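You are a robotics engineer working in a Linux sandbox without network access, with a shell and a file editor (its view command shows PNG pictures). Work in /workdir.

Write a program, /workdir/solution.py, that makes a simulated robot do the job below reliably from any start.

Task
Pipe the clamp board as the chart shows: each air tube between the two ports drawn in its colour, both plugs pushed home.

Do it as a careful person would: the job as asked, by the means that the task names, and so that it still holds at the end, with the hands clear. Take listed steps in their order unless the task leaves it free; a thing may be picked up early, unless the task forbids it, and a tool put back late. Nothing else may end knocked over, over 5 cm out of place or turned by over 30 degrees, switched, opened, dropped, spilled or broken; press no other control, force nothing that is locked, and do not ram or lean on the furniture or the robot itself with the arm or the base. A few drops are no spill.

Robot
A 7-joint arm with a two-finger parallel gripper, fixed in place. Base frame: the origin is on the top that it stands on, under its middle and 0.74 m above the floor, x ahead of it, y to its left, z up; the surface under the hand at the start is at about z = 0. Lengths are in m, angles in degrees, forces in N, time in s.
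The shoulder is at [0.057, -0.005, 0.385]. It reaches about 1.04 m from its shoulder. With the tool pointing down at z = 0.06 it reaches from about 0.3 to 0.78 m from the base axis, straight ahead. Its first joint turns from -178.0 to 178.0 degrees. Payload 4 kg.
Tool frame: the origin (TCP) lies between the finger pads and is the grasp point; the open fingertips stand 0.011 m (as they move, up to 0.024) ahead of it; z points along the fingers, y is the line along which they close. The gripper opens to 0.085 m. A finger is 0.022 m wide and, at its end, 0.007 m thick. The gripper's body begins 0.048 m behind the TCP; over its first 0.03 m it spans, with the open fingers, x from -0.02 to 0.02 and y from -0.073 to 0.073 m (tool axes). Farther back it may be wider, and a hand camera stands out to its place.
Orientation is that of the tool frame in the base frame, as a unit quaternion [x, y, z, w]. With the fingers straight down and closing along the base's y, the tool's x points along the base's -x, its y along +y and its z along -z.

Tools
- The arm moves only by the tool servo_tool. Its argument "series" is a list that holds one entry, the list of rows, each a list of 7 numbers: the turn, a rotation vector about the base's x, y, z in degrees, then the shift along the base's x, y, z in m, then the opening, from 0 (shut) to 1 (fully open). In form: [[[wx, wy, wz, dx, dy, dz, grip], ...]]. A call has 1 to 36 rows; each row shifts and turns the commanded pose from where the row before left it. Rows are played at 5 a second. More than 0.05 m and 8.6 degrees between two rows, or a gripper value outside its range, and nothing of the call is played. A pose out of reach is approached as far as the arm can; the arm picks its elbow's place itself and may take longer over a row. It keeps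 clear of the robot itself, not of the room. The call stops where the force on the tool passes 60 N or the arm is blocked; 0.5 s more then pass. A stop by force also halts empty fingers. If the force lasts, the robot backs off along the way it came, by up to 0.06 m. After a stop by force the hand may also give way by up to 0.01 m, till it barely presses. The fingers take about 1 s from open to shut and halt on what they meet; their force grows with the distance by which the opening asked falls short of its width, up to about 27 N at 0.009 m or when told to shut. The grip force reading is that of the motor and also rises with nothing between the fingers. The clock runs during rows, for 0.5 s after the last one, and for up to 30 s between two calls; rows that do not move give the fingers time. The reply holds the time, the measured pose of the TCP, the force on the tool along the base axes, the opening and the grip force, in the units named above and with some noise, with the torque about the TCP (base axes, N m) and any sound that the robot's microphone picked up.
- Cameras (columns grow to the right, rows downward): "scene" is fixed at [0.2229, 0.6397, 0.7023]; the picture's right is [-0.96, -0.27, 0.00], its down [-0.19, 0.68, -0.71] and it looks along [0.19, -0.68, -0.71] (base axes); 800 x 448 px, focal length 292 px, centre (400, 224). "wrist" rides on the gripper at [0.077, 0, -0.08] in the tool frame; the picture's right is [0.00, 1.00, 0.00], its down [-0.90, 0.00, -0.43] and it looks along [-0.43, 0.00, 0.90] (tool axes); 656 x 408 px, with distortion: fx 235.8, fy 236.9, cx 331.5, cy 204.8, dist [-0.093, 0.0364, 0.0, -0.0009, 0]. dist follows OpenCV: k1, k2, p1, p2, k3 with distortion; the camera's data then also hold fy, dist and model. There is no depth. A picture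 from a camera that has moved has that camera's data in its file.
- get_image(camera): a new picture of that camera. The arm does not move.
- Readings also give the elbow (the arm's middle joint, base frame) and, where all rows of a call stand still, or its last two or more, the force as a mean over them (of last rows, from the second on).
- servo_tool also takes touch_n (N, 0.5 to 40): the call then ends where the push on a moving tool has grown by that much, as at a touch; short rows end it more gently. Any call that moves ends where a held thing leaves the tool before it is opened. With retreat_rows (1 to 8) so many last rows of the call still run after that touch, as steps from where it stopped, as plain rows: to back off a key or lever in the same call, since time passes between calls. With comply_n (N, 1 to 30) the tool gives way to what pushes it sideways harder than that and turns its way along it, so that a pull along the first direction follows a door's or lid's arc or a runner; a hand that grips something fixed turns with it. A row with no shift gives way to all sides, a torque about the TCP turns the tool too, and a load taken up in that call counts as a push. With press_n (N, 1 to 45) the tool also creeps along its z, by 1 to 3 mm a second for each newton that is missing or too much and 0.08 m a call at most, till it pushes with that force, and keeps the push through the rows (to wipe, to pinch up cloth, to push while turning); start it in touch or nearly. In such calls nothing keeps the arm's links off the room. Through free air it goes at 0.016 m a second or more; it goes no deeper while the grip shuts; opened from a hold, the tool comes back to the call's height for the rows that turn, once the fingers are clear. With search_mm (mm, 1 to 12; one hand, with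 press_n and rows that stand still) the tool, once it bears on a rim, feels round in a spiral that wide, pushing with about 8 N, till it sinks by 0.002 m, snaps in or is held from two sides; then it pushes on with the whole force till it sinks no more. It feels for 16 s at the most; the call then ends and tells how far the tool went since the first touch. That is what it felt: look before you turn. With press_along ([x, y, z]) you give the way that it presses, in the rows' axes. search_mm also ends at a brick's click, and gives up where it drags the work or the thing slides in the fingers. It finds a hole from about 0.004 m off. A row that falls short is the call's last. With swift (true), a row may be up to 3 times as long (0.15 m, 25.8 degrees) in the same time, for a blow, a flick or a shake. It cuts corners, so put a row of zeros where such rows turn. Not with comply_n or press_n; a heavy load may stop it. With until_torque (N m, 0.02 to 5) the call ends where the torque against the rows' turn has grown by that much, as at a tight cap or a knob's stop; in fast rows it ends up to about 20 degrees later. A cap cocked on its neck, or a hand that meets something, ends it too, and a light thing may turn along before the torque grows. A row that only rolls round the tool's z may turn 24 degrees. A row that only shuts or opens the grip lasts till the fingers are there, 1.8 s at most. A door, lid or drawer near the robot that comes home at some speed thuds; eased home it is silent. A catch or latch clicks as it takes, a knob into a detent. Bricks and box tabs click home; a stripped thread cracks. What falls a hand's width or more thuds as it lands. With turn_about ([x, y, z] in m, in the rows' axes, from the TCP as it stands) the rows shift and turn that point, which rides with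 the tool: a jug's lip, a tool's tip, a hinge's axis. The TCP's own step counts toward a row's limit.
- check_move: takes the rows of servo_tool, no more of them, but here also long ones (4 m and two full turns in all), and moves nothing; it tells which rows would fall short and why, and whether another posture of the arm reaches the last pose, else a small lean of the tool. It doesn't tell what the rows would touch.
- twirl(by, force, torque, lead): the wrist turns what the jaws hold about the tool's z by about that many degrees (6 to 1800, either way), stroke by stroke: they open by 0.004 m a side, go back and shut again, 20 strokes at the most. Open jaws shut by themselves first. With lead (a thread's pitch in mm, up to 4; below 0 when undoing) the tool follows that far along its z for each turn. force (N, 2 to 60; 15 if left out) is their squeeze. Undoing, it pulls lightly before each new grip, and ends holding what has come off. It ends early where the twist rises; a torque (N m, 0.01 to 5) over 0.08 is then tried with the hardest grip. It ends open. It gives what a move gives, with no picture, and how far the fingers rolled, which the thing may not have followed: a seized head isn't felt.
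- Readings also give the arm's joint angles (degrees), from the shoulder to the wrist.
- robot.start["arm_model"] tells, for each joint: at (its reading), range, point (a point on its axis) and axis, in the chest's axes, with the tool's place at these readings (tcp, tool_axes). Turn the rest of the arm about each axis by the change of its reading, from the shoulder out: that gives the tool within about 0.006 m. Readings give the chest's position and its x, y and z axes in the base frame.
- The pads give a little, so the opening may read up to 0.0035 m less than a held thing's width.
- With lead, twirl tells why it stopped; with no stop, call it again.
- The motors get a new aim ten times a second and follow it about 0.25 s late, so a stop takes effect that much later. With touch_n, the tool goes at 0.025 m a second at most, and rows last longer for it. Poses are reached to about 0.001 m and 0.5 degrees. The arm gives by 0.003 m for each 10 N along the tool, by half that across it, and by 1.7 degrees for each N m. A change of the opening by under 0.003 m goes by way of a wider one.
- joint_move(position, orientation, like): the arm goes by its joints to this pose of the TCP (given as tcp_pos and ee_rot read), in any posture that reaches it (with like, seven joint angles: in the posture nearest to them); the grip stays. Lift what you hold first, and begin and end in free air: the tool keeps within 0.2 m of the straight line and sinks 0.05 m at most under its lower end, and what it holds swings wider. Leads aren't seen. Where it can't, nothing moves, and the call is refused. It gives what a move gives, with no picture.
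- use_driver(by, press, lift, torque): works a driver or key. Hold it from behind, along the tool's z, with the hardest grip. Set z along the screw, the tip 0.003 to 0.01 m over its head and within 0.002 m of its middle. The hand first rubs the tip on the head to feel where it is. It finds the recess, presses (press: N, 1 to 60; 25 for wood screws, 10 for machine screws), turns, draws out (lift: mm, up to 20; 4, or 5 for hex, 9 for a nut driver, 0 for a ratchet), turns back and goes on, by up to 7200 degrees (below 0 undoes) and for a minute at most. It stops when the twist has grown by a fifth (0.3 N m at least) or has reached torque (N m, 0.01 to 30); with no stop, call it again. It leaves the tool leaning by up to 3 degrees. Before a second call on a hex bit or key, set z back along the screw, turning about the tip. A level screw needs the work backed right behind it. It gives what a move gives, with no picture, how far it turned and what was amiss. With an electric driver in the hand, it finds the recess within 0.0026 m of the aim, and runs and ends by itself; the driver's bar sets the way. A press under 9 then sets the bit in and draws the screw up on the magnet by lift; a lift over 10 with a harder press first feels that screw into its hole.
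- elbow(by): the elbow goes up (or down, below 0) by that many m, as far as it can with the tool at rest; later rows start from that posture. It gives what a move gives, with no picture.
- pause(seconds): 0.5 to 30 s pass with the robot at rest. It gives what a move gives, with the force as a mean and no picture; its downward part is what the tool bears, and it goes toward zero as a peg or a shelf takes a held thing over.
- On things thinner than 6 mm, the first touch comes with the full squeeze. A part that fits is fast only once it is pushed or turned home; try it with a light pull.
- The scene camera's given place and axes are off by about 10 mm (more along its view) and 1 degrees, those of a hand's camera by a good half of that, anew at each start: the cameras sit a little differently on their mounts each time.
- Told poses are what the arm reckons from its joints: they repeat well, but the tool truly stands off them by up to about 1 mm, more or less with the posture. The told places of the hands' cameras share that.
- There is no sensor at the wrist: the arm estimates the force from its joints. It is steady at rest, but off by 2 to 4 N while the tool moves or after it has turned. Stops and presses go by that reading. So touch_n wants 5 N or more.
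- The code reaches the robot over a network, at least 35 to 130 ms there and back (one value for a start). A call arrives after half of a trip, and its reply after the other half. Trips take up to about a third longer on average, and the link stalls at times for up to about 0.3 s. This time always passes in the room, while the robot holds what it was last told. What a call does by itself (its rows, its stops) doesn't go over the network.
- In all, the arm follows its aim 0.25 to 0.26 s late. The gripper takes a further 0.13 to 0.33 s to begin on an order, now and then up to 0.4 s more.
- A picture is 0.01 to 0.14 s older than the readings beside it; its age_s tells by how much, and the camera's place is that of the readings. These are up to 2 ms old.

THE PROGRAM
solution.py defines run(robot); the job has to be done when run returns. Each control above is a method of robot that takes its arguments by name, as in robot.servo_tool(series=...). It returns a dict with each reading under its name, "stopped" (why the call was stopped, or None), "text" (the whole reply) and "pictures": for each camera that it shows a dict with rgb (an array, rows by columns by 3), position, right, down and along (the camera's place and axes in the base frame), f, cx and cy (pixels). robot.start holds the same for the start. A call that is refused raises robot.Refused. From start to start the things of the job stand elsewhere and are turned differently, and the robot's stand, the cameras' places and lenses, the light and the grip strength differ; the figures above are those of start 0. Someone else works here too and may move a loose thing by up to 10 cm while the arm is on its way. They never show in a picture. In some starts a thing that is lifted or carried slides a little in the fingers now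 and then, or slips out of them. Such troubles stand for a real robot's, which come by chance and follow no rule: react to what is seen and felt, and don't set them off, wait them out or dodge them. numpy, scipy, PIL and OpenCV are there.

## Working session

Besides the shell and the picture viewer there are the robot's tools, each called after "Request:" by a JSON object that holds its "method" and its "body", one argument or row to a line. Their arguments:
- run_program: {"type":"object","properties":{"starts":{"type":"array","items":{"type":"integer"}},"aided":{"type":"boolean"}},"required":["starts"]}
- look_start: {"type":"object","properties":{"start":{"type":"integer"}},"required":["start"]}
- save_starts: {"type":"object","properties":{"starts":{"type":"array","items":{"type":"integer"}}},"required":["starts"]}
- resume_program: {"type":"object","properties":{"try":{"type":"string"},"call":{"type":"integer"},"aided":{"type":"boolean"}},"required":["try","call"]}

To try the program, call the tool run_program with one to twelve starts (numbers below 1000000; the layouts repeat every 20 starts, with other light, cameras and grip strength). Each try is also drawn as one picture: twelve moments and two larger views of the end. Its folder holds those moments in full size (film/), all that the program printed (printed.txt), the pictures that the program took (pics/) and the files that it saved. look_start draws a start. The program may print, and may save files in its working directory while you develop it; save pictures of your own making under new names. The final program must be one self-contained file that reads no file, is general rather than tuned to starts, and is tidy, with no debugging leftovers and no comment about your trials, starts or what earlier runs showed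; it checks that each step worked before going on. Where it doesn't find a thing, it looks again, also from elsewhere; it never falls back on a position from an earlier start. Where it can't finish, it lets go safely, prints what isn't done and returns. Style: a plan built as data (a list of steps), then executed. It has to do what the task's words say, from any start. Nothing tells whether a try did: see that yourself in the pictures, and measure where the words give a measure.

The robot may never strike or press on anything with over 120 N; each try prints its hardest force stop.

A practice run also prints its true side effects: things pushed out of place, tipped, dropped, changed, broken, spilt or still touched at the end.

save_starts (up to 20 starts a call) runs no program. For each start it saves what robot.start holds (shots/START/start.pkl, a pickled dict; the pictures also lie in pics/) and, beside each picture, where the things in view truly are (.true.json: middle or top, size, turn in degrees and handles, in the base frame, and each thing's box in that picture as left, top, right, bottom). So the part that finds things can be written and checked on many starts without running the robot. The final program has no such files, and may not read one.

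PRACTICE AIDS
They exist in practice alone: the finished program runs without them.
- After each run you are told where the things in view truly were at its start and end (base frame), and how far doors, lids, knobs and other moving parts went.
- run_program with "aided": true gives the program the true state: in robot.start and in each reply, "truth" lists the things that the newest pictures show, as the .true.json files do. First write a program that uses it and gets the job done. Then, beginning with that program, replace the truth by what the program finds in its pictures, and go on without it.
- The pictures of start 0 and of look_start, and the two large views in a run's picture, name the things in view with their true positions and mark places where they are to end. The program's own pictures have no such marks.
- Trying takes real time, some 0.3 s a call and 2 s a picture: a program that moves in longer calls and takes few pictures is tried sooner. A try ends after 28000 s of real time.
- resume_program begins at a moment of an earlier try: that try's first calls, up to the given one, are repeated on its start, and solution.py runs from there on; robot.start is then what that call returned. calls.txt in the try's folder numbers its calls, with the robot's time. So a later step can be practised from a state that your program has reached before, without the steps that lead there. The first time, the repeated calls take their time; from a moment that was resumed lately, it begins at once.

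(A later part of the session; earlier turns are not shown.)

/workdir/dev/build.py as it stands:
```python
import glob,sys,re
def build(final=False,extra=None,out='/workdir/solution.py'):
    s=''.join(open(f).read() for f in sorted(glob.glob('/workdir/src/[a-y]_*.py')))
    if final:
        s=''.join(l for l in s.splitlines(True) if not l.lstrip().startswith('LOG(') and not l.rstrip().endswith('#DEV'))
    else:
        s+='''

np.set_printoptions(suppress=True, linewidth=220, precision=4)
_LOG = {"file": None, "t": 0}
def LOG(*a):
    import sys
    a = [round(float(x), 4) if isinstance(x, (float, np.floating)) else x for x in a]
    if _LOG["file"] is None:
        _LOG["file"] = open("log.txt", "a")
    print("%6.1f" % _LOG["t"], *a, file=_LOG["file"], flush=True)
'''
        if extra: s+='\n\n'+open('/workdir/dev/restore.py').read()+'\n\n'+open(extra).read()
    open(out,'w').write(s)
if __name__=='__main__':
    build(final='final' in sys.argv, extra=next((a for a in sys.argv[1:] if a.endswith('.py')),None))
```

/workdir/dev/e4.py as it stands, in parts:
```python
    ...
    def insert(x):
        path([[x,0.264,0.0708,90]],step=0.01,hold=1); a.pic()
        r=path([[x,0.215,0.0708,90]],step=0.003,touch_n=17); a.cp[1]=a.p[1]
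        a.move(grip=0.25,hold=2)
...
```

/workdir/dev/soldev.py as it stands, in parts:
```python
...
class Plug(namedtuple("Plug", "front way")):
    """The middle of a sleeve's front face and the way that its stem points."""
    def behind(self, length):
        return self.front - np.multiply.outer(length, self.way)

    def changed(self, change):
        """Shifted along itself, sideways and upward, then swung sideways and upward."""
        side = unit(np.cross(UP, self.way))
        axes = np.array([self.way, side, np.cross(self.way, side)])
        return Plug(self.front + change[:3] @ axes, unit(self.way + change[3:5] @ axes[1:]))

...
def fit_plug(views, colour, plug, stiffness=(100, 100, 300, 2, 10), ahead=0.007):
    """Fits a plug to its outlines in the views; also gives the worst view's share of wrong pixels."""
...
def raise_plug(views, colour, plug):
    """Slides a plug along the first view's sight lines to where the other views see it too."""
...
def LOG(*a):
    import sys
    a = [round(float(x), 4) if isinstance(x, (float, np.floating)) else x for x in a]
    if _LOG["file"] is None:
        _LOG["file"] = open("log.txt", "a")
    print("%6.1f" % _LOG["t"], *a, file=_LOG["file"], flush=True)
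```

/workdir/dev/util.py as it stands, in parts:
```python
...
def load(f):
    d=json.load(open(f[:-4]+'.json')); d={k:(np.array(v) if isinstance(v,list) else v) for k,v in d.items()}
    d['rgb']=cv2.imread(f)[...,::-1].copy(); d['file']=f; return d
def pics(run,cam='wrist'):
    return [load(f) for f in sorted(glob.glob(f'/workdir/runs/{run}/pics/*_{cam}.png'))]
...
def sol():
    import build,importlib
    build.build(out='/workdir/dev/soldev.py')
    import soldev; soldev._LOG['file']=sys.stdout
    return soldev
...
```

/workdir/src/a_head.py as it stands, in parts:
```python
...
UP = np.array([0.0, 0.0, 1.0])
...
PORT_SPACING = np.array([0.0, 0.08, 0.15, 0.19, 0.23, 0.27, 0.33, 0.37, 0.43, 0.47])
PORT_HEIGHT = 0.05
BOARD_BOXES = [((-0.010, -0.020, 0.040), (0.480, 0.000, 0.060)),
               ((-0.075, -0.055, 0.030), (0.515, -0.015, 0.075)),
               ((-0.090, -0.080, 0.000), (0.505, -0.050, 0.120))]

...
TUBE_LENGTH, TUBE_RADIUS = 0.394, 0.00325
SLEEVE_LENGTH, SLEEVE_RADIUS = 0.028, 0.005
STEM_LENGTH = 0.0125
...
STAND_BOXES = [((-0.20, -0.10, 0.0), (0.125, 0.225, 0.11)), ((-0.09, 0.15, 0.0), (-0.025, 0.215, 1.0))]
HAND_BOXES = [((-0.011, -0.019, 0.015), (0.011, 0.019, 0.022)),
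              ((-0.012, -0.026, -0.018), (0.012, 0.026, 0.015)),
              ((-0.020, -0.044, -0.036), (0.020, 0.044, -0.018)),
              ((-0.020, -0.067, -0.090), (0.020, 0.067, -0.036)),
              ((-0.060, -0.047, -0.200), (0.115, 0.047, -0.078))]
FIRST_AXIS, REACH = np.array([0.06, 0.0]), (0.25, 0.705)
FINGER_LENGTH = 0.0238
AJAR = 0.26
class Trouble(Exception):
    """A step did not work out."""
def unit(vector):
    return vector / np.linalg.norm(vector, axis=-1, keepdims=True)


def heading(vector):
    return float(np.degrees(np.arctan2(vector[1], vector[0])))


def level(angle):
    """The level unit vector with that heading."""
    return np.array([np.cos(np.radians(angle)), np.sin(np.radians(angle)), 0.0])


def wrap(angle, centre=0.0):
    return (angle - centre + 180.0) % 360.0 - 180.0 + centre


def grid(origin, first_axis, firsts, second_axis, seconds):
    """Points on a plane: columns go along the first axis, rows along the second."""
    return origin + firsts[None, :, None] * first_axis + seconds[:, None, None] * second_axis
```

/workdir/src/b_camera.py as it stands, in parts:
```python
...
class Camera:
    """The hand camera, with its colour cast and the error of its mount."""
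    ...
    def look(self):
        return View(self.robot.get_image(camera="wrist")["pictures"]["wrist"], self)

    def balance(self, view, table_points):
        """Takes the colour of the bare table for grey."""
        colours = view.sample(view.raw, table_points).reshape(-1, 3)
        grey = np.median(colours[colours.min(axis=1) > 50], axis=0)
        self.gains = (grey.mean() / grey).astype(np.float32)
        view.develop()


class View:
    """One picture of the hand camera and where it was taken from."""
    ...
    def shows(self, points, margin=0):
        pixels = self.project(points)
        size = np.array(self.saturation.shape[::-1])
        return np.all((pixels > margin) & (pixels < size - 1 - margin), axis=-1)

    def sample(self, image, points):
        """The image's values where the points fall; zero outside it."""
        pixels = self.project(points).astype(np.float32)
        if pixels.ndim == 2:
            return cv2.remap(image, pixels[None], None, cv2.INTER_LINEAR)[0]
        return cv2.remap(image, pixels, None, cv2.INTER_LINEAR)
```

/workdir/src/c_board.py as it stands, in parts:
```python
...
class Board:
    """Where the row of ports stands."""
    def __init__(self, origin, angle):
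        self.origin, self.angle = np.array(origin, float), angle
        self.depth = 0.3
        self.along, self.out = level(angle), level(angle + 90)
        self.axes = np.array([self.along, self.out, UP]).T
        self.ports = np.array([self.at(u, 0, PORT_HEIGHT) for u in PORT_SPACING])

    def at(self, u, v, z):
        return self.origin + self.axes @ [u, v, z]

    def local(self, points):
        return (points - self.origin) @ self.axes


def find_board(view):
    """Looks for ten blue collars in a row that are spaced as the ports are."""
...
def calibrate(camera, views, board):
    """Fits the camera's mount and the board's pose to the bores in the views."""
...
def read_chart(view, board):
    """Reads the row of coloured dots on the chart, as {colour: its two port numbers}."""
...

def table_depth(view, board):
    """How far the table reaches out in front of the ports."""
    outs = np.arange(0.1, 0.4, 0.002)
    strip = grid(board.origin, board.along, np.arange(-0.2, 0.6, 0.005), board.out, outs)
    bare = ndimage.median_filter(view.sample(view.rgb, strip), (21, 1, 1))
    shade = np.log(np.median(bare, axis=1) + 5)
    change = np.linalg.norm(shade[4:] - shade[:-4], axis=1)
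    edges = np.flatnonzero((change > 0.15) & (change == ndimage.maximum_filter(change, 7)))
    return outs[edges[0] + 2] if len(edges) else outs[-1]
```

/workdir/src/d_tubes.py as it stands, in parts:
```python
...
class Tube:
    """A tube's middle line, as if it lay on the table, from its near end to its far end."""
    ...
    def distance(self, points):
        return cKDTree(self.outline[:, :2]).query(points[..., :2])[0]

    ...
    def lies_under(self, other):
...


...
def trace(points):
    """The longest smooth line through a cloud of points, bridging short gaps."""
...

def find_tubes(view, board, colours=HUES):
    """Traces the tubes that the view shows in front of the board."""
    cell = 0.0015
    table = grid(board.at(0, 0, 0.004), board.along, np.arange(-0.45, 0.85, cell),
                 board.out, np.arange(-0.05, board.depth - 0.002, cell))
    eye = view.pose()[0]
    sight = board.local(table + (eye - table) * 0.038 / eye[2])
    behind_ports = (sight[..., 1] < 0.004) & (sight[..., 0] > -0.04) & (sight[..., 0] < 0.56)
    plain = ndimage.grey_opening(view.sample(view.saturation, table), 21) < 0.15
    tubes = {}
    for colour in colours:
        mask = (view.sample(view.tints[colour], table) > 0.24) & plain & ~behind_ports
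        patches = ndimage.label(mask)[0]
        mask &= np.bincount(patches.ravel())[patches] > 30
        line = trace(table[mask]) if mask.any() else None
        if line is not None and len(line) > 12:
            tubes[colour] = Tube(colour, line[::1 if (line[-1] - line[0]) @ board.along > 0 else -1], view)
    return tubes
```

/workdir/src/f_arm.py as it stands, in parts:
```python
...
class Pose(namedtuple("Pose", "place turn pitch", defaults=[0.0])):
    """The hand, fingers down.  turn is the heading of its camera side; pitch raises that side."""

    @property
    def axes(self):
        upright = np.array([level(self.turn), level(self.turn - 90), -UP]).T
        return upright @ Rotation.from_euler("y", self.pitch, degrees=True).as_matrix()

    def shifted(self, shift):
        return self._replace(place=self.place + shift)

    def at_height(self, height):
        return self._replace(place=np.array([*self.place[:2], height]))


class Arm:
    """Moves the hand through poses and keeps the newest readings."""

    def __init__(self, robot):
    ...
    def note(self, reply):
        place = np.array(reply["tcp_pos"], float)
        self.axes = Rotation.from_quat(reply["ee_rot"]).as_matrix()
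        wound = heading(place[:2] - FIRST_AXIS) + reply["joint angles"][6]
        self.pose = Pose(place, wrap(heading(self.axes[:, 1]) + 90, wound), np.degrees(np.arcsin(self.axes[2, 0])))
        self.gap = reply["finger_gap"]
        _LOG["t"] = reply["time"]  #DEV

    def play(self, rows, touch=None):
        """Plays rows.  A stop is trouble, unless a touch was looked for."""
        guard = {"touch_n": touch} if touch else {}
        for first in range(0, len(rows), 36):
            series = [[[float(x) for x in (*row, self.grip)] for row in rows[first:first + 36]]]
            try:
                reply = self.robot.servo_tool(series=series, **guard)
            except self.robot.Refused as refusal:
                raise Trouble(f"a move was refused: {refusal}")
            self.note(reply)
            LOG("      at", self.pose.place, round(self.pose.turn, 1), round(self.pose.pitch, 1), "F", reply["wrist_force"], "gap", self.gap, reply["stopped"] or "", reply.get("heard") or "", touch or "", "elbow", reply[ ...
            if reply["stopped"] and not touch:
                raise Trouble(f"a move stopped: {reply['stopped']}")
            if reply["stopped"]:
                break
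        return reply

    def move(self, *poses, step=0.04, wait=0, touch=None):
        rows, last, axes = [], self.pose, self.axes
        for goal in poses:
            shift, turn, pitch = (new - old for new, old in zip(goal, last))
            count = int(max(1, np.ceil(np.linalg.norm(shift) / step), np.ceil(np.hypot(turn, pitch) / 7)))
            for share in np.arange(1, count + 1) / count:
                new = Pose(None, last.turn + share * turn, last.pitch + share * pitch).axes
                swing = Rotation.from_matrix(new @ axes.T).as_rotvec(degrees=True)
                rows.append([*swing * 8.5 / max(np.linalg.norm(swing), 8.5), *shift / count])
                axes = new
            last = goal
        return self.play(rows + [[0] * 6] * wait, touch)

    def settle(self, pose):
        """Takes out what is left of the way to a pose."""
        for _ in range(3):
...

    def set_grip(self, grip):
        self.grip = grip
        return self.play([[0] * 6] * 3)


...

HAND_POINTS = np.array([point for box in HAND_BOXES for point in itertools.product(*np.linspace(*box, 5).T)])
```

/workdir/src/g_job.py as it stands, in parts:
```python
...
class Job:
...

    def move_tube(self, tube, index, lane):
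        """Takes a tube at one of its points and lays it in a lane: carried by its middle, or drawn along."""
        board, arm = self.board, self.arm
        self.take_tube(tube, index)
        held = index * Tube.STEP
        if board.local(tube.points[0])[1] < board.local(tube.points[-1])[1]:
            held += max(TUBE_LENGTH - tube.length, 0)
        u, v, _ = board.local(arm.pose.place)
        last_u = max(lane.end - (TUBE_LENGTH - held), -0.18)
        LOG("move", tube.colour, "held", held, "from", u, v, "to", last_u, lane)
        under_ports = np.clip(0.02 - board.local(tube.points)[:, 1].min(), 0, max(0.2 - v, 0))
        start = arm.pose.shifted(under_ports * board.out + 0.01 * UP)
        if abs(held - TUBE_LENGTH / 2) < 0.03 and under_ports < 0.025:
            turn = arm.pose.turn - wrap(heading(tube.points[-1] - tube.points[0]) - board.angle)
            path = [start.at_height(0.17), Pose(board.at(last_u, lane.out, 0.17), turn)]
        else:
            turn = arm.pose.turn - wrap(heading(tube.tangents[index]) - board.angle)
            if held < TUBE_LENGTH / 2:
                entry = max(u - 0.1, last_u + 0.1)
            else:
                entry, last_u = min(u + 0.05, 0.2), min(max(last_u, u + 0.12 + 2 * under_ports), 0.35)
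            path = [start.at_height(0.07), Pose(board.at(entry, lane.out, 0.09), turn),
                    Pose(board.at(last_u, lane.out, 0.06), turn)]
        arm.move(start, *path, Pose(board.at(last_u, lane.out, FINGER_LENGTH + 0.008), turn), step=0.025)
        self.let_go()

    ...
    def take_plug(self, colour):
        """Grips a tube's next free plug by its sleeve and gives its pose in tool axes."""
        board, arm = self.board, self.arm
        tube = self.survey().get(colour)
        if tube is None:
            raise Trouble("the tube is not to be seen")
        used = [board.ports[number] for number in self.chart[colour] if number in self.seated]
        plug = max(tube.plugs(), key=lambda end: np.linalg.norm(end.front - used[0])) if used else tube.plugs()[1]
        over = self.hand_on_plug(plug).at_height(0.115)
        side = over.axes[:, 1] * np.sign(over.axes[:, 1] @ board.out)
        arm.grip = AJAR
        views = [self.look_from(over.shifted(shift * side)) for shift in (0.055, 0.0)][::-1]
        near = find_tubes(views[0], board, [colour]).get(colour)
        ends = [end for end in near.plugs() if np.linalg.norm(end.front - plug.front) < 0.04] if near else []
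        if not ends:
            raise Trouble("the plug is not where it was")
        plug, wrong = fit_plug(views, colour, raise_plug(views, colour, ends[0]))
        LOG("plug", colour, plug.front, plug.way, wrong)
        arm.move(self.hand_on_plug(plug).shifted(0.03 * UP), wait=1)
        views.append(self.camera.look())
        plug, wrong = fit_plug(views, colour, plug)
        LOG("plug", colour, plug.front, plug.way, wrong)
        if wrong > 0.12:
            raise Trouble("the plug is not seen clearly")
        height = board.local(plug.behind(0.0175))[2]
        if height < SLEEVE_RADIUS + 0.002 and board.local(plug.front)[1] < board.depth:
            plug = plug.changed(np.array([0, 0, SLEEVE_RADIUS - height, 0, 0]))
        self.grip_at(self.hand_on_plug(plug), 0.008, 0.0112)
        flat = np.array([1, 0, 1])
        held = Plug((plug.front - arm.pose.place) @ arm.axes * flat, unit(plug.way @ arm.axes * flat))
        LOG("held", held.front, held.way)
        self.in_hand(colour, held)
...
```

```bash
cd /workdir && cp -r src src_old1 && python3 - <<'E'
import re
def sub(f,a,b,n=1):
    s=open('src/'+f).read(); assert a in s,(f,a); open('src/'+f,'w').write(s.replace(a,b) if n==0 else s.replace(a,b,n))
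def cut(f,a,b):
    s=open('src/'+f).read(); open('src/'+f,'w').write(s[:s.index(a)]+b)
sub('a_head.py','''BOARD_BOXES = [((-0.010, -0.020, 0.040), (0.480, 0.000, 0.060)),
               ((-0.075, -0.055, 0.030), (0.515, -0.015, 0.075)),
               ((-0.090, -0.080, 0.000), (0.505, -0.050, 0.120))]''','''PLATE_ENDS, PLATE_FACE = (-0.09, 0.515), -0.05
BOARD_BOXES = [((-0.008, -0.020, 0.042), (0.478, 0.000, 0.058)),
               ((-0.015, -0.050, 0.030), (0.495, -0.016, 0.075)),
               ((-0.075, -0.050, 0.036), (0.515, -0.022, 0.064)),
               ((PLATE_ENDS[0], -0.080, 0.000), (PLATE_ENDS[1], PLATE_FACE, 0.120))]''')
sub('a_head.py','''FIRST_AXIS, REACH = np.array([0.06, 0.0]), (0.25, 0.705)
FINGER_LENGTH = 0.0238''','''FIRST_AXIS = np.array([0.06, 0.0])
REACH, SWING = (0.25, 0.72), 93.0
HAND_LENGTH, FINGER_LENGTH = 0.31, 0.0238''')
sub('c_board.py','        self.depth = 0.3\n','        self.table_depth, self.table_start = 0.3, -0.45\n')
cut('c_board.py','def table_depth','''def table_edge(view, start, way, width):
    """How far the table reaches in that way, along a strip of that width."""
    outs = np.arange(0.1, 0.4, 0.002)
    strip = grid(start, np.cross(way, UP), np.arange(-width / 2, width / 2, 0.005), way, outs)
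    bare = ndimage.median_filter(view.sample(view.rgb, strip), (21, 1, 1))
    shade = np.log(np.median(bare, axis=1) + 5)
    change = np.linalg.norm(shade[4:] - shade[:-4], axis=1)
    edges = np.flatnonzero((change > 0.15) & (change == ndimage.maximum_filter(change, 7)))
    return outs[edges[0] + 2] if len(edges) else outs[-1]
''')
cut('d_tubes.py','def find_tubes','''def find_colours(view, board, colours, height):
    """For each colour, the places at that height in front of the board where the view shows it."""
    cell = 0.0015
    plane = grid(board.at(0, 0, height), board.along, np.arange(board.table_start + 0.01, 0.85, cell),
                 board.out, np.arange(PLATE_FACE, board.table_depth - 0.002, cell))
    eye = view.pose()[0]
    sight = board.local(plane + (eye - plane) * (0.042 - height) / (eye[2] - height))
    behind_ports = (sight[..., 1] < 0.004) & (sight[..., 0] > -0.04) & (sight[..., 0] < 0.56)
    plain = ndimage.grey_opening(view.sample(view.saturation, plane), 21) < 0.15
    found = {}
    for colour in colours:
        mask = (view.sample(view.tints[colour], plane) > 0.24) & plain & ~behind_ports
        patches = ndimage.label(mask)[0]
        found[colour] = plane[mask & (np.bincount(patches.ravel())[patches] > 30)]
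    return found


def find_tubes(view, board, colours):
    """Traces the tubes that the view shows in front of the board."""
    tubes = {}
    for colour, points in find_colours(view, board, colours, 0.004).items():
        line = trace(points) if len(points) else None
        if line is not None and len(line) > 12:
            tubes[colour] = Tube(colour, line[::1 if (line[-1] - line[0]) @ board.along > 0 else -1], view)
    return tubes
''')
sub('f_arm.py','''        self.gap = reply["finger_gap"]
''','''        self.gap, self.elbow = reply["finger_gap"], np.array(reply["elbow"], float)
''')
sub('f_arm.py','''    def shifted(self, shift):''','''    @property
    def stretch(self):
        """The level vector from the arm's first axis to its wrist."""
        return (self.place - HAND_LENGTH * self.axes[:, 2])[:2] - FIRST_AXIS

    def shifted(self, shift):''')
sub('f_arm.py','''    def at_height(self, height):
        return self._replace(place=np.array([*self.place[:2], height]))
''','''    def at_height(self, height):
        return self._replace(place=np.array([*self.place[:2], height]))

    def by(self, point):
        """The pose that brings this point of the hand, instead of the TCP, to the place."""
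        return self.shifted(-self.axes @ point)
''')
cut('f_arm.py','    def set_grip','''    def push(self, pose, force):
        """Goes toward a pose with about that force at most, and eases off; gives what was heard."""
        reply = self.move(pose, step=0.003, touch=force)
        if not reply["stopped"]:
            self.play([[0, 0, 0, *(self.pose.place - pose.place) * 0.3]] * 3)
        return str(reply.get("heard"))

    def set_grip(self, grip):
        self.grip = grip
        self.play([[0] * 6] * 3)

    def holds_something(self):
        return self.grip == 0 and self.gap > 0.002

    def raise_elbow(self):
        """Keeps the elbow from hanging out to one side, where the chart and the post stand."""
        for _ in range(4):
            if abs((self.elbow[:2] - FIRST_AXIS) @ level(heading(self.pose.stretch) + 90)[:2]) > 0.04:
                self.order(self.robot.elbow, by=0.3)


def room_for(pose, board):
    """How far the hand stays from the board and the robot's stand; below zero where it is out of reach."""
    if not REACH[0] < np.linalg.norm(pose.stretch) < REACH[1] or heading(pose.stretch) > SWING:
        return -1.0
    hand = pose.place + HAND_POINTS @ pose.axes.T
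    return min(np.linalg.norm(points - np.clip(points, low, high), axis=1).min()
               for points, boxes in ((board.local(hand), BOARD_BOXES), (hand, STAND_BOXES)) for low, high in boxes)


def finger_room(pose, points):
    """How far the hand stays from these points as it comes down to the pose."""
    seen = (points - pose.place) @ pose.axes
    return min(np.linalg.norm((seen - np.clip(seen, low, high))[seen[:, 2] < high[2] + 0.002, :2], axis=1).min(initial=1)
               for low, high in HAND_BOXES)
''')
s=open('src/f_arm.py').read()
a=s.index('    def play'); b=s.index('    def move')
s=s[:a]+'''    def order(self, control, **arguments):
        try:
            reply = control(**arguments)
        except self.robot.Refused as refusal:
            raise Trouble(f"a move was refused: {refusal}")
        self.note(reply)
        LOG("      at", self.pose.place, round(self.pose.turn, 1), round(self.pose.pitch, 1), "F", reply["wrist_force"], "gap", self.gap, (reply["stopped"] or "")[:90], reply.get("heard") or "", {k: v for k, v in arguments.items() if k != "series"} or "", "elbow", reply["elbow"], "J7", reply["joint angles"][6])
        return reply

    def play(self, rows, **feel):
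        """Plays rows.  A stop is trouble, unless the hand is feeling its way."""
        for first in range(0, len(rows), 36):
            series = [[[float(x) for x in (*row, self.grip)] for row in rows[first:first + 36]]]
            reply = self.order(self.robot.servo_tool, series=series, **feel)
            if reply["stopped"] and not feel:
                raise Trouble(f"a move stopped: {reply['stopped']}")
            if reply["stopped"]:
                break
        return reply

'''+s[b:]
s=s.replace('return self.play(rows + [[0] * 6] * wait, touch)','return self.play(rows + [[0] * 6] * wait, **({"touch_n": touch} if touch else {}))')
open('src/f_arm.py','w').write(s)
sub('a_head.py','FIRST_AXIS = ','HAND_POINTS = np.array([point for box in HAND_BOXES for point in itertools.product(*np.linspace(*box, 5).T)])\nFIRST_AXIS = ')
E
rm src/g_job.py
cat > src/g_bench.py <<'E'


# ---------------------------------------------------------------- looking and gripping

class Bench:
    """The robot at its table, and what it has learnt about the things on it."""

    def __init__(self, robot):
        self.arm, self.camera = Arm(robot), Camera(robot)
        self.board = None
        self.chart = {}  # colour: its two port numbers
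        self.gaps = {}  # port number: how far its plug still stands out
        self.tubes = {}  # colour: a tube with a free end, as last seen
        self.loops = np.empty((0, 3))  # points of the tubes that are plugged in

    def facing_board(self, u, v, z, turn=0.0, pitch=0.0):
        return Pose(self.board.at(u, v, z), self.board.angle + 90 + turn, pitch)

    def travel(self, pose):
        """Goes to a pose by way of a height that clears the tubes."""
        here = self.arm.pose
        self.arm.move(*([here.at_height(0.11)] if here.place[2] < 0.1 else []), pose, wait=1)
        self.arm.raise_elbow()

    def look_from(self, pose):
        self.travel(pose)
        return self.camera.look()

    def locate_board(self):
        arm, steps = self.arm, np.arange(-0.15, 0.15, 0.005)
        arm.move(arm.pose.at_height(0.43))
        for bearing in (40, 60, 15, -15, -45, 85):
            pose = Pose(np.array([*FIRST_AXIS, 0.43]) + 0.5 * level(bearing), bearing + 50)
            overview = self.look_from(pose)
            self.camera.balance(overview, grid(pose.at_height(0).place, level(0), steps, level(90), steps))
            self.board = find_board(overview)
            if self.board:
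                break
        else:
            raise Trouble("the board was not found")
        arm.move(self.facing_board(0.235, 0.1, 0.43), self.facing_board(0.45, 0.06, 0.15))
        views = []
        for u, turn, pitch in ((0.45, 0, 0), (0.35, 0, -35), (0.31, -40, -10), (0.21, 0, 0),
                               (0.13, 40, -10), (0.11, 0, -35), (0.04, 0, 0)):
            arm.move(self.facing_board(u, 0.06, 0.09, turn, pitch), wait=1)
            views.append(self.camera.look())
        self.board = board = calibrate(self.camera, views, self.board)
        board.table_depth = table_edge(overview, board.at(0.2, 0, 0), board.out, 0.8)
        board.table_start = -0.15 - table_edge(overview, board.at(-0.15, 0.13, 0), -board.along, 0.2)
        LOG("table", board.table_depth, board.table_start, self.camera.gains)

    def study_chart(self):
        """Reads the chart, and orders tubes and ports from the board's far end."""
        for u, v in ((0.235, -0.13), (0.22, -0.09), (0.25, -0.17)):
            front = self.facing_board(u, 0.06, 0.42)
            self.arm.move(front, self.facing_board(u, v, 0.42), wait=1)
            chart = read_chart(self.camera.look(), self.board)
            self.arm.move(front)
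            if chart:
                self.chart = {colour: chart[colour][::-1] for colour in sorted(chart, key=lambda c: -max(chart[c]))}
                LOG("chart", self.chart)
                return
        raise Trouble("the chart could not be read")

    def ports_used(self, colour):
        return [number for number in self.chart[colour] if number in self.gaps]

    def survey(self):
        """Finds the tubes in front of the board, each in the view that shows it best."""
        spots = [self.facing_board(u, 0.10, 0.24) for u in (0.36, -0.01)]
        spots.sort(key=lambda spot: np.linalg.norm(spot.place - self.arm.pose.place))
        views = [self.look_from(spot) for spot in spots]
        done = [colour for colour in self.chart if len(self.ports_used(colour)) == 2]
        rest = [colour for colour in self.chart if colour not in done]
        sightings = [tube for view in views for tube in find_tubes(view, self.board, rest).values()]
        sightings.sort(key=lambda tube: -max(abs(tube.length - TUBE_LENGTH), 0.005)
                       - 0.1 * np.linalg.norm(tube.points.mean(axis=0) - tube.view.told_place))
        self.tubes = {tube.colour: tube for tube in sightings}
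        self.loops = np.vstack([np.empty((0, 3))] + [
            points[::10] for view in views for points in find_colours(view, self.board, done, PORT_HEIGHT).values()])

    def around(self, tube):
        """Points of all the other tubes."""
        return np.vstack([self.loops] + [other.outline for other in self.tubes.values() if other is not tube])

    def come_down(self, pose):
        """Lowers the fingers to a pose, feeling their way at the end."""
        arm = self.arm
        above = pose.by([0, 0, 0.012])
        arm.move(above, step=0.015, wait=1)
        arm.settle(above)
        if arm.move(pose, step=0.004, touch=12)["stopped"] and arm.pose.place[2] > pose.place[2] + 0.0015:
            raise Trouble("something is under the fingers")

    def grip_at(self, pose, least):
        self.come_down(pose)
        self.arm.set_grip(0.0)
        if not least < self.arm.gap < 2 * SLEEVE_RADIUS + 0.0012:
            self.arm.set_grip(AJAR)
            raise Trouble("the fingers did not close on one tube")

    def rake(self, poses):
        """Sets the shut fingers down at the first pose and draws them over the table through the others."""
        arm = self.arm
        LOG("rake", [(self.board.local(p.place), round(p.turn), round(p.pitch)) for p in poses])
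        arm.grip = 0.0
        start = poses[0].by([0, 0, 0.08])
        self.travel(start.at_height(0.12))
        arm.move(start, step=0.02)
        self.come_down(poses[0])
        arm.move(*poses[1:], step=0.005, touch=15)
        arm.move(arm.pose.by([0, 0, 0.02]).shifted(0.02 * UP), step=0.01)
        self.let_go()

    def let_go(self):
        """Opens the fingers, near the table if they hold something, and lifts the hand."""
        arm = self.arm
        if arm.holds_something() and arm.pose.place[2] > 0.05:
            u, v, z = self.board.local(arm.pose.place)
            arm.move(arm.pose._replace(place=self.board.at(u, max(v, 0.08), z)), step=0.005, touch=15)
            arm.move(arm.pose.at_height(0.04), step=0.005, touch=10)
        if arm.grip < AJAR:
            arm.set_grip(AJAR)
        arm.move(arm.pose.at_height(max(arm.pose.place[2], 0.12)), step=0.025, wait=1)
E
cat > src/h_sorter.py <<'E'


# ---------------------------------------------------------------- laying the loose tubes side by side

Lane = namedtuple("Lane", "end out")  # a straight place for a tube: u of its far end, and v


class Sorter:
    """Lays the loose tubes in lanes toward the board's near end, the first to be used outermost."""

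    def __init__(self, bench):
        self.bench, self.board, self.arm = bench, bench.board, bench.arm
        outs = min(self.board.table_depth, 0.3) * np.linspace(0.86, 0.285, len(bench.chart))
        ends = np.linspace(0.17, 0.03, len(bench.chart))
        self.lanes = {colour: Lane(end, out) for colour, end, out in zip(bench.chart, ends, outs)}
        self.ready_out = outs[1]
        self.wanted = None

    def lay_out(self):
        tries = []
        while move := self.next_move(tries):
            tube, action, arguments = move
            tries.append(tube.colour)
            try:
                action(*arguments)
            except Trouble as trouble:
                print(f"Moving the {tube.colour} tube: {trouble}.")
                LOG("TROUBLE", trouble)
                self.bench.let_go()

    def lay_ready(self, colour):
        """Lays a tube well out from the board, so that its tail will not spring off the table."""
        end = min([PORT_SPACING[self.bench.chart[colour][0]] - 0.1, 0.25]
                  + [PORT_SPACING[number] - 0.055 for number in self.bench.gaps])
        self.lanes[colour] = Lane(max(end, 0.02), max(self.lanes[colour].out, self.ready_out))
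        self.wanted = colour
        self.lay_out()

    def in_lane(self, tube):
        lane = self.lanes[tube.colour]
        u, v, _ = self.board.local(tube.points).T
        cramped = (tube.colour == self.wanted
                   and finger_room(self.hand_on(tube, -5), self.bench.around(tube)) < 0.007)
        return (tube.length > TUBE_LENGTH - 0.02 and np.abs(v - lane.out).max() < 0.021
                and -0.02 < u[-1] < lane.end + 0.025 and not cramped)

    def next_move(self, tries):
        """Looks, and gives the next move toward the lanes: its tube, action and arguments."""
        bench = self.bench
        bench.survey()
        astray = [tube for colour, tube in bench.tubes.items() if not bench.ports_used(colour) and not self.in_lane(tube)]
        rest = {tube: [other for other in bench.tubes.values() if other is not tube] for tube in astray}
        places = {tube: self.place_for(tube, rest[tube], astray) for tube in astray}
        options = []
        for tube, (lane, blockers) in places.items():
            cost = 10 * sum(tube.lies_under(other) for other in rest[tube]) + tries.count(tube.colour) - 2 * lane.out
            if blockers:
                hinders = any(tube in places[other][1] or other.lies_under(tube) for other in blockers)
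                cost += 3 if hinders else 8
            if tries.count(tube.colour) >= 7:
                continue
            crossing = self.crossing(tube)
            index = self.best_hold(tube, crossing)
            LOG("   option", tube.colour, "len", tube.length, self.board.local(tube.points[[0, len(tube.points) // 2, -1]])[:, :2].ravel(), "cost", cost, index, [b.colour for b in blockers], crossing)
            if index is None:
                if poses := self.best_rake(tube):
                    options.append((cost + 1.5, tube, bench.rake, (poses,)))
            elif crossing is None:
                options.append((cost, tube, self.move_tube, (tube, index, lane)))
            else:
                options.append((cost, tube, self.free_tube, (tube, index, crossing)))
        return min(options, key=lambda option: option[0])[1:] if options else None

    def in_the_way(self, lane, tubes):
        line = np.array([self.board.at(lane.end - back, lane.out, 0) for back in np.arange(-0.012, 0.41, 0.004)])
        return [tube for tube in tubes if tube.distance(line).min() < 0.014]

    def place_for(self, tube, others, astray):
        """A tube's own lane if that is free, else the freest other place; and the tubes that are in its lane."""
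        own = self.lanes[tube.colour]
        for end in np.linspace(own.end, 0.03, 5):
            blockers = self.in_the_way(Lane(end, own.out), [other for other in astray if other is not tube])
            if not blockers:
                return Lane(end, own.out), []

        def cost(lane):
            met = self.in_the_way(lane, others)
            return (sum(1 if other in astray and other not in blockers else 5 for other in met)
                    + 5 * any(self.lanes[other.colour].out == lane.out for other in blockers) + abs(lane.out - own.out))

        ends = [own.end] if self.bench.gaps else [0.1, 0.2, 0.3, 0.45]
        return min((Lane(end, lane.out) for end in ends for lane in self.lanes.values()), key=cost), blockers

    def crossing(self, tube):
        """Where a tube runs on under the board's plate, if it does."""
        for end in tube.plugs():
            slope = -end.way @ self.board.out
            v = self.board.local(end.front)[1]
            if v < 0 and v - PLATE_FACE < slope * (TUBE_LENGTH - tube.length - 0.03):
                point = end.behind((PLATE_FACE - v) / slope)
                if PLATE_ENDS[0] < self.board.local(point)[0] < PLATE_ENDS[1]:
                    return point
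        return None

    def lengths(self, tube):
        """How far each of a tube's points is from its near end, with what is hidden at the board or the edge."""
        v = self.board.local(tube.points[[0, -1]])[:, 1]
        margins = np.minimum(v + 0.02, self.board.table_depth - v)
        hidden = max(TUBE_LENGTH - tube.length, 0) if margins[0] < margins[1] else 0
        return hidden + Tube.STEP * np.arange(len(tube.points))

    def hand_on(self, tube, index):
        turn = self.board.angle + (heading(tube.tangents[index]) - self.board.angle + 35) % 180 - 35
        return Pose(tube.points[index], turn).at_height(self.board.origin[2] + FINGER_LENGTH)

    def best_hold(self, tube, crossing):
        """The point of a tube with room for the fingers: near its middle, or a hand's length from the plate."""
        if crossing is None:
            misses = np.abs(self.lengths(tube) - TUBE_LENGTH / 2)
        else:
            misses = np.linalg.norm(tube.points - crossing, axis=1) - 0.14
            misses[(misses < 0) | (misses > 0.055)] = np.inf
        around, scores = self.bench.around(tube), {}
        for index in range(4, len(tube.points) - 4, 2):
            pose = self.hand_on(tube, index)
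            room = finger_room(pose, around)
            if np.isfinite(misses[index]) and room > 0.005 and room_for(pose, self.board) > 0.004:
                scores[index] = 15 * min(room, 0.012) - misses[index]
        return max(scores, key=scores.get, default=None)

    def best_rake(self, tube):
        """A stroke of the shut fingers that draws a tube out from the board, or in from beyond reach."""
        board, around, options = self.board, self.bench.around(tube), []
        for index in range(4, len(tube.points) - 4):
            point = np.array([*tube.points[index, :2], board.origin[2] + 0.0005])
            bearing, v = heading(point[:2] - FIRST_AXIS), board.local(point)[1]
            strokes = [(board.angle + 90, 0.09 - v, pitch) for pitch in (-15, -25, -35) if v < 0.07]
            if np.linalg.norm(point[:2] - FIRST_AXIS) > REACH[1] and v > 0.1:
                strokes += [(bearing + 180, 0.08, pitch) for pitch in (15, 25, 35)]
            for angle, length, pitch in strokes:
                way = level(angle)
                slant = abs(tube.tangents[index] @ way)
                start = Pose(point - (0.009 + 0.012 * slant) * way, angle - 180 * (pitch > 0), pitch)
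                start = start.by([-0.011 * np.sign(pitch), 0, FINGER_LENGTH])
                poses = [start, start.shifted(length * way + 0.0005 * UP)]
                if slant < 0.75 and all(room_for(pose, board) > 0.003 for pose in poses):
                    off_middle = abs(index * Tube.STEP - tube.length / 2)
                    options.append((15 * min(finger_room(start, around), 0.01) - off_middle - abs(pitch) / 1000, poses))
        return max(options, key=lambda option: option[0])[1] if options else None

    def take(self, tube, index, pose):
        """Looks at a tube again from close above, and grips it."""
        self.arm.grip = AJAR
        view = self.bench.look_from(pose.at_height(0.11))
        near = find_tubes(view, self.board, [tube.colour]).get(tube.colour)
        if near is None or near.distance(tube.points[index]) > 0.012:
            raise Trouble("the tube is not where it was")
        misses = near.points - tube.points[index]
        side = np.cross(UP, tube.tangents[index])
        self.bench.grip_at(pose.shifted(side * (misses[np.linalg.norm(misses, axis=1).argmin()] @ side)), 0.002)

    def move_tube(self, tube, index, lane):
        """Takes a tube at one of its points and lays it in a lane: carried by its middle, or drawn along."""
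        board, arm = self.board, self.arm
        self.take(tube, index, self.hand_on(tube, index))
        held = self.lengths(tube)[index]
        u, v, _ = board.local(arm.pose.place)
        last_u = max(lane.end - (TUBE_LENGTH - held), -0.18)
        LOG("move", tube.colour, "held", held, "from", u, v, "to", last_u, *lane)
        under_ports = np.clip(0.02 - board.local(tube.points)[:, 1].min(), 0, max(0.2 - v, 0))
        start = arm.pose.shifted(under_ports * board.out + 0.01 * UP)
        if abs(held - TUBE_LENGTH / 2) < 0.03 and under_ports < 0.025:
            turn = arm.pose.turn - wrap(heading(tube.points[-1] - tube.points[0]) - board.angle)
            path = [start.at_height(0.17), Pose(board.at(last_u, lane.out, 0.17), turn)]
        else:
            turn = arm.pose.turn - wrap(heading(tube.tangents[index]) - board.angle)
            if held < TUBE_LENGTH / 2:
                entry = max(u - 0.1, last_u + 0.1)
            else:
                entry, last_u = min(u + 0.05, 0.2), min(max(last_u, u + 0.12 + 2 * under_ports), 0.35)
            path = [start.at_height(0.07), Pose(board.at(entry, lane.out, 0.09), turn),
                    Pose(board.at(last_u, lane.out, 0.06), turn)]
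        path.append(Pose(board.at(last_u, lane.out, FINGER_LENGTH + 0.008), turn))
        guard = 12 if under_ports > 0.025 else None
        if arm.move(start, *path, step=0.025, touch=guard)["stopped"]:
            raise Trouble("the tube did not come along")
        self.bench.let_go()

    def free_tube(self, tube, index, crossing):
        """Slides a tube that is caught under the plate out at the plate's nearer end."""
        bench, board, arm = self.bench, self.board, self.arm
        pose = self.hand_on(tube, index)
        bearing, radius = heading(pose.place - crossing), np.linalg.norm(pose.place - crossing)
        self.take(tube, index, pose._replace(turn=bearing + (pose.turn - bearing + 90) % 180 - 90))
        far = board.local(crossing)[0] > np.mean(PLATE_ENDS)
        LOG("free", tube.colour, crossing, radius, far)
        last_bearing, rise, pitch, side = (25, 20, 35, 1) if far else (143, 30, 0, -1)

        def swung(share, centre, length):
            turn = bearing + share * (board.angle + last_bearing - bearing)
            slope = np.radians(rise) * min(1, 3 * share)
            place = centre + 0.02 * UP + length * (level(turn) * np.cos(slope) + UP * np.sin(slope))
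            return Pose(place, turn, pitch * min(1, 2 * share))

        end = PLATE_ENDS[int(far)]
        arm.move(*(swung(share, crossing, 0.9 * radius) for share in np.linspace(0, 1, 7)[1:]), step=0.02, touch=20)
        arm.move(swung(1, board.at(end, PLATE_FACE, 0.004), radius + 0.015), step=0.004, touch=22)
        if arm.move(arm.pose.shifted(0.05 * board.out - 0.03 * side * board.along),
                    bench.facing_board(end - 0.15 * side, 0.16, 0.11, 20 * side),
                    bench.facing_board(end - 0.38 * side, 0.13, 0.07, 90 * side), step=0.02, touch=12)["stopped"]:
            raise Trouble("the tube did not come free")
        bench.let_go()
E
cat > src/i_fitter.py <<'E'


# ---------------------------------------------------------------- plugging in

class Fitter:
    """Takes plugs by their sleeves and pushes them into the ports."""

    HOME = 0.002  # a plug that stands out by less than this is home

    def __init__(self, bench, sorter):
        self.bench, self.sorter, self.board, self.arm = bench, sorter, bench.board, bench.arm

    def is_home(self, number):
        return self.bench.gaps.get(number, 1) < self.HOME

    def plug_in(self, colour, number):
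        bench, board, arm = self.bench, self.board, self.arm
        u = PORT_SPACING[number]
        LOG("PLUG IN", colour, number)
        arm.grip = AJAR
        if number in bench.gaps:
            plug, path = Plug(board.ports[number] + bench.gaps[number] * board.out, -board.out), []
            bench.travel(self.hand_on(plug).at_height(0.12))
        elif bench.ports_used(colour):
            plug, path = self.second_plug(colour), [bench.facing_board(u, 0.06, 0.1)]
        else:
            plug = self.first_plug(colour)
            path = [bench.facing_board(u - 0.04 * share, 0.05 + 0.05 * share, 0.095, 75 * share)
                    for share in np.linspace(1, 0, 16)]
        held = self.take(plug)
        trail = [arm.pose.shifted(0.002 * UP), arm.pose.at_height(0.1), *path]
        if path:
            arm.move(*trail, step=0.02)
            if not self.enter(colour, number, held):
                arm.move(*trail[::-1], step=0.02)
                raise Trouble("the plug did not find the bore")
        self.push_home(number, held)
        arm.set_grip(AJAR)
        bench.let_go()
        self.inspect(bench.camera.look(), [number])
        if not self.is_home(number):
            raise Trouble("the plug is not home")

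    def hand_on(self, plug):
        pose = Pose(plug.behind(0.0175), wrap(heading(-plug.way), self.board.angle + 80),
                    -np.degrees(np.arcsin(plug.way[2])))
        return pose.by([0, 0, FINGER_LENGTH - SLEEVE_RADIUS])

    def can_take(self, tube, plug):
        pose = self.hand_on(plug)
        return (room_for(pose, self.board) > 0.004 and finger_room(pose, self.bench.around(tube)) > 0.005
                and self.board.local(plug.front)[1] < self.board.table_depth - 0.008)

    def tube(self, colour):
        if colour not in self.bench.tubes:
            raise Trouble("the tube is not to be seen")
        return self.bench.tubes[colour]

    def first_plug(self, colour):
        self.sorter.lay_ready(colour)
        tube = self.tube(colour)
        if not self.can_take(tube, tube.plugs()[1]):
            raise Trouble("there is no room to take the plug")
        return self.look_closely(tube, tube.plugs()[1])

    def second_plug(self, colour):
        """The free plug of a tube that has one end in; its tail is swept round if it lies badly."""
        port = self.board.ports[self.bench.ports_used(colour)[0]]
        for last_bearing in (138, 148, 130, None):
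            self.bench.survey()
            tube = self.tube(colour)
            plug = max(tube.plugs(), key=lambda end: np.linalg.norm(end.front - port))
            LOG("tail", colour, self.board.local(plug.front), heading(plug.way), tube.length)
            if self.can_take(tube, plug) and plug.way @ self.board.along < 0:
                return self.look_closely(tube, plug)
            if last_bearing:
                self.sweep(tube, port, last_bearing)
        raise Trouble("there is no room to take the plug")

    def sweep(self, tube, port, last_bearing):
        """Bends a tube's tail round its port toward the board's near end, with the shut fingers."""
        board = self.board
        radius = min(0.225, board.table_depth - 0.025)
        met = tube.points[np.abs(np.linalg.norm((tube.points - port)[:, :2], axis=1) - radius).argmin()]
        first_bearing = wrap(heading(met - port) - board.angle, 90) - 13
        poses = []
        for bearing in [*np.linspace(first_bearing, max(last_bearing, first_bearing + 20), 6), last_bearing - 8]:
            point = port + radius * level(board.angle + bearing) - (PORT_HEIGHT - 0.001) * UP
            stretch = point[:2] - FIRST_AXIS
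            lean = np.clip((np.linalg.norm(stretch) + 0.03 - REACH[1]) / (HAND_LENGTH + FINGER_LENGTH), 0, 0.7)
            poses.append(Pose(point, heading(stretch), np.degrees(np.arcsin(lean))).by([-0.011, 0, FINGER_LENGTH]))
        if min(room_for(pose, board) for pose in poses) < 0.004:
            raise Trouble("the tube's tail is out of reach")
        self.bench.rake(poses)

    def look_closely(self, tube, plug):
        """Measures a plug in three close views."""
        bench, board, colour = self.bench, self.board, tube.colour
        over = self.hand_on(plug).at_height(0.115)
        side = over.axes[:, 1] * np.sign(over.axes[:, 1] @ board.out)
        views = [bench.look_from(over.shifted(shift * side)) for shift in (0.055, 0.0)][::-1]
        near = find_tubes(views[0], board, [colour]).get(colour)
        ends = [end for end in near.plugs() if np.linalg.norm(end.front - plug.front) < 0.04] if near else []
        if not ends:
            raise Trouble("the plug is not where it was")
        plug = fit_plug(views, colour, raise_plug(views, colour, ends[0]))[0]
        if room_for(self.hand_on(plug), board) < 0.003:
            raise Trouble("there is no room to take the plug")
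        self.arm.move(self.hand_on(plug).shifted(0.03 * UP), wait=1)
        plug, wrong = fit_plug(views + [bench.camera.look()], colour, plug)
        LOG("plug", colour, board.local(plug.front), plug.way, wrong)
        if wrong > 0.05:
            raise Trouble("the plug is not seen clearly")
        height = board.local(plug.behind(0.0175))[2]
        if height < SLEEVE_RADIUS + 0.002:
            plug = plug.changed(np.array([0, 0, SLEEVE_RADIUS - height, 0, 0]))
        return plug

    def take(self, plug):
        """Grips a plug by its sleeve and gives its pose in tool axes."""
        arm, flat = self.arm, np.array([1, 0, 1])
        self.bench.grip_at(self.hand_on(plug), 0.008)
        return Plug((plug.front - arm.pose.place) @ arm.axes * flat, unit(plug.way @ arm.axes * flat))

    def at_depth(self, number, held, depth):
        """The pose that has the held plug's tip so deep in a port."""
        pose = Pose(self.board.ports[number] - depth * self.board.out, self.board.angle + 90)
        return pose.by(held.behind(-STEM_LENGTH))

    def depth(self, number, held):
        return (self.at_depth(number, held, 0).place - self.arm.pose.place) @ self.board.out

    def enter(self, colour, number, held):
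        """Sets the held plug's tip into a bore, feeling round for it if need be; tells whether it went in."""
        arm, before = self.arm, self.at_depth(number, held, -0.006)
        arm.move(before, step=0.015, wait=1)
        arm.settle(before)
        place, axes = arm.pose.place, arm.axes  #DEV
        seen, wrong = fit_plug([self.bench.camera.look()], colour, Plug(place + axes @ held.front, axes @ held.way), (100, 100, 1e5, 2, 1e4))  #DEV
        LOG("in hand", (seen.front - place) @ axes - held.front, seen.way @ axes, wrong)
        arm.push(self.at_depth(number, held, 0.008), 15)
        LOG("depth", self.depth(number, held))
        if self.depth(number, held) < 0.002:
            reply = arm.play([[0] * 6] * 3, press_n=10, press_along=[float(x) for x in -self.board.out], search_mm=5)
            LOG("search", self.depth(number, held), reply["text"][-400:])
        if self.depth(number, held) < 0.002:
            arm.move(self.at_depth(number, held, -0.02), step=0.005)
            return False
        return True

    def push_home(self, number, held):
        for force in (17, 25):
            heard = self.arm.push(self.arm.pose.shifted(-0.0014 * force * self.board.out), force)
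            LOG("depth", self.depth(number, held), heard)
            if "snap" in heard:
                break

    def inspect(self, view, numbers):
        """Measures how far the plugs of these ports stand out, if they are there."""
        gaps, out = self.bench.gaps, self.board.out
        for colour, own in self.bench.chart.items():
            for number in set(own) & set(numbers):
                port = self.board.ports[number]
                plug, wrong = fit_plug([view], colour, Plug(port + 0.002 * out, -out), (100, 3000, 1e5, 100, 1e4), 0.0)
                LOG("inspect", colour, number, (plug.front - port) @ self.board.axes, wrong)
                if wrong < 0.15:
                    gaps[number] = (plug.front - port) @ out
                else:
                    gaps.pop(number, None)

    def check(self):
        """Looks at all ports."""
        for numbers in ((0, 1), (2, 3, 4, 5), (6, 7), (8, 9)):
            u = PORT_SPACING[list(numbers)].mean()
            self.inspect(self.bench.look_from(self.bench.facing_board(u, 0.0175, 0.13)), numbers)
E
cat > src/j_plan.py <<'E'


# ---------------------------------------------------------------- the plan

Step = namedtuple("Step", "name action arguments tries")


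def carry_out(bench, step):
    """Tries a step until it works; tells whether it did."""
    for _ in range(step.tries):
        try:
            step.action(*step.arguments)
            return True
        except Trouble as trouble:
            print(f"{step.name}: {trouble}.")
            LOG("TROUBLE", step.name, trouble)
        try:
            bench.let_go()
        except Trouble as trouble:
            print(f"Letting go: {trouble}.")
    return False


def plan_piping(bench, sorter, fitter):
    """The steps that are still to do."""
    plugs = [Step(f"Plugging the {colour} tube into port {number + 1}", fitter.plug_in, (colour, number), 6)
             for colour, numbers in bench.chart.items() for number in numbers if not fitter.is_home(number)]
    if not plugs:
        return []
    return [Step("Laying out the tubes", sorter.lay_out, (), 2), *plugs, Step("Checking the plugs", fitter.check, (), 2)]


def run(robot):
    bench = Bench(robot)
    preparation = [Step("Finding the board", bench.locate_board, (), 3), Step("Reading the chart", bench.study_chart, (), 2)]
    if not all(carry_out(bench, step) for step in preparation):
        print("Not done: no tube is plugged in.")
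        return
    sorter = Sorter(bench)
    fitter = Fitter(bench, sorter)
    for _ in range(3):
        for step in plan_piping(bench, sorter, fitter):
            carry_out(bench, step)
    carry_out(bench, Step("Standing clear", bench.travel, (bench.facing_board(0.2, 0.1, 0.3),), 2))
    missing = [f"{colour} tube at port {number + 1}" for colour, numbers in bench.chart.items()
               for number in numbers if not fitter.is_home(number)]
    print(f"Not done: {', '.join(missing)}." if missing else "All tubes are plugged in as the chart shows.")
E
cat > dev/restore.py <<'E'
def restore(robot, run, seated=()):
    import re, glob, json
    L = open(f"/workdir/runs/{run}/log.txt").read()
    g = np.array(re.search(r"calibrate.*\[(.*)\]", L).group(1).split(), float)
    bench = Bench(robot)
    bench.camera.mount = g[:6]
    bench.board = Board(g[6:9], np.degrees(g[9])); bench.board.table_depth = 0.26; bench.board.table_start = -0.42
    f = sorted(glob.glob(f"/workdir/runs/{run}/pics/*_wrist.png"))[1]
    d = json.load(open(f[:-4] + ".json")); d["rgb"] = cv2.imread(f)[..., ::-1]
    steps = np.arange(-0.15, 0.15, 0.005)
    bench.camera.balance(View(d, bench.camera), grid(np.array([.44, .32, 0]), level(0), steps, level(90), steps))
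    bench.chart = {'yellow': [9, 7], 'red': [8, 4], 'green': [6, 5], 'blue': [3, 1], 'orange': [2, 0]}
    bench.gaps = {n: 0.0 for n in seated}
    bench.arm.grip = 0.0 if bench.arm.gap < 0.012 else AJAR
    sorter = Sorter(bench)
    return bench, sorter, Fitter(bench, sorter)


def tru(bench, colour):
    T = bench.arm.robot.get_image(camera="scene")["truth"]
    T = T["things"] if isinstance(T, dict) else T
    return sorted(t["centre"] for t in T if t["name"] == colour + " tube plug")
E
python3 - <<'E'
import sys; sys.path.insert(0,'/workdir/dev')
from util import *
import re
S=sol()
for r in sorted(glob.glob('/workdir/runs/00[89]_*')):
    run=r.split('/')[-1]; L=open(r+'/log.txt').read()
    g=np.array(re.search(r"calibrate.*\[(.*)\]", L).group(1).split(), float)
    cam=S.Camera(None); cam.mount=g[:6]; b=S.Board(g[6:9],np.degrees(g[9]))
    P=pics(run); p=[p for p in P if p['position'][2]>.5][0]
    v=S.View(p,cam); st=np.arange(-.15,.15,.005); cam.balance(v,S.grid(np.array([.44,.32,0]),S.level(0),st,S.level(90),st))
    print(run,S.table_edge(v,b.at(.2,0,0),b.out,.8),-.15-S.table_edge(v,b.at(-.15,.13,0),-b.along,.2))
E
```

```text
008_start1 0.2580000000000001 -0.43000000000000016
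008_start5 0.2600000000000001 -0.42800000000000016
008_start9 0.2600000000000001 -0.42800000000000016
009_start1 0.2600000000000001 -0.42800000000000016
009_start14 0.2620000000000001 -0.43000000000000016
009_start15 0.2600000000000001 -0.42800000000000016
009_start17 0.2600000000000001 -0.43000000000000016
009_start5 0.2580000000000001 -0.42800000000000016
009_start9 0.2600000000000001 -0.42800000000000016
```

```bash
cd /workdir && cat > dev/x4.py <<'E'
def run(robot):
    bench, sorter, fitter = restore(robot, "009_start5")
    for step in plan_piping(bench, sorter, fitter):
        carry_out(bench, step)
    print(bench.gaps)
E
python3 dev/build.py dev/x4.py
```

```text
(no output)
```

Request:
{"method": "resume_program", "body": {
  "try": "009_start5",
  "call": 160,
  "aided": true
}}

```text
start 5: the program ran to its end; ended at 908 s after 429 calls; force stops 0; side effects: none; picture: runs/015_start5/film.png
truly, at the start (base frame, m): green air tube middle [0.743, 0.415, 0.004]; green tube plug middle [0.928, 0.394, 0.005], turned -93.0 degrees; green tube plug middle [0.558, 0.445, 0.005], turned 77.0 degrees; red air tube middle [0.141, 0.328, 0.004]; red tube plug middle [0.325, 0.295, 0.005], turned -97.0 degrees; red tube plug middle [-0.041, 0.369, 0.005], turned 72.0 degrees; orange air tube middle [0.627, 0.256, 0.004]; orange tube plug middle [0.814, 0.264, 0.005], turned -83.0 degrees; orange tube plug middle [0.44, 0.256, 0.005], turned 86.0 degrees; yellow air tube middle [0.296, 0.366, 0.004]; yellow tube plug middle [0.482, 0.388, 0.005], turned -79.0 degrees; yellow tube plug middle [0.11, 0.351, 0.005], turned 91.0 degrees; blue air tube middle [0.625, 0.299, 0.004]; blue tube plug middle [0.812, 0.291, 0.005], turned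 -90.0 degrees; blue tube plug middle [0.439, 0.316, 0.005], turned 83.0 degrees
truly, at the end (base frame, m): green air tube middle [0.559, 0.338, 0.046]; green tube plug middle [0.59, 0.238, 0.05], turned 180.0 degrees; green tube plug middle [0.53, 0.238, 0.05], turned 178.0 degrees; red air tube middle [0.59, 0.326, 0.044]; red tube plug middle [0.69, 0.238, 0.05], turned 1.0 degrees; red tube plug middle [0.49, 0.238, 0.05], turned -1.0 degrees; orange air tube middle [0.335, 0.333, 0.045]; orange tube plug middle [0.41, 0.238, 0.05], turned 48.0 degrees; orange tube plug middle [0.26, 0.238, 0.05], turned -6.0 degrees; yellow air tube middle [0.679, 0.336, 0.042]; yellow tube plug middle [0.73, 0.238, 0.05], turned 180.0 degrees; yellow tube plug middle [0.63, 0.238, 0.05], turned -180.0 degrees; blue air tube middle [0.394, 0.336, 0.043]; blue tube plug middle [0.45, 0.238, 0.05], turned 180.0 degrees; blue tube plug middle [0.34, 0.238, 0.05], turned -180.0 degrees
Plugging the yellow tube into port 10: a move stopped: stopped in row 18: the held thing left the tool; the commanded pose is now the measured one.
{9: np.float64(-0.0017358121179473077), 7: np.float64(-0.0013965130910833861), 8: np.float64(-0.0017874832820027298), 4: np.float64(-0.0016170297602281026), 6: np.float64(-0.00153535693827772), 5: np.float64(-0.0016897725330235435), 3: np.float64(-0.0018662600224086283), 1: np.float64(-0.0015461187759199988), 2: np.float64(-0.0012741481898395656), 0: np.float64(-0.0007884900189264881)}
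```

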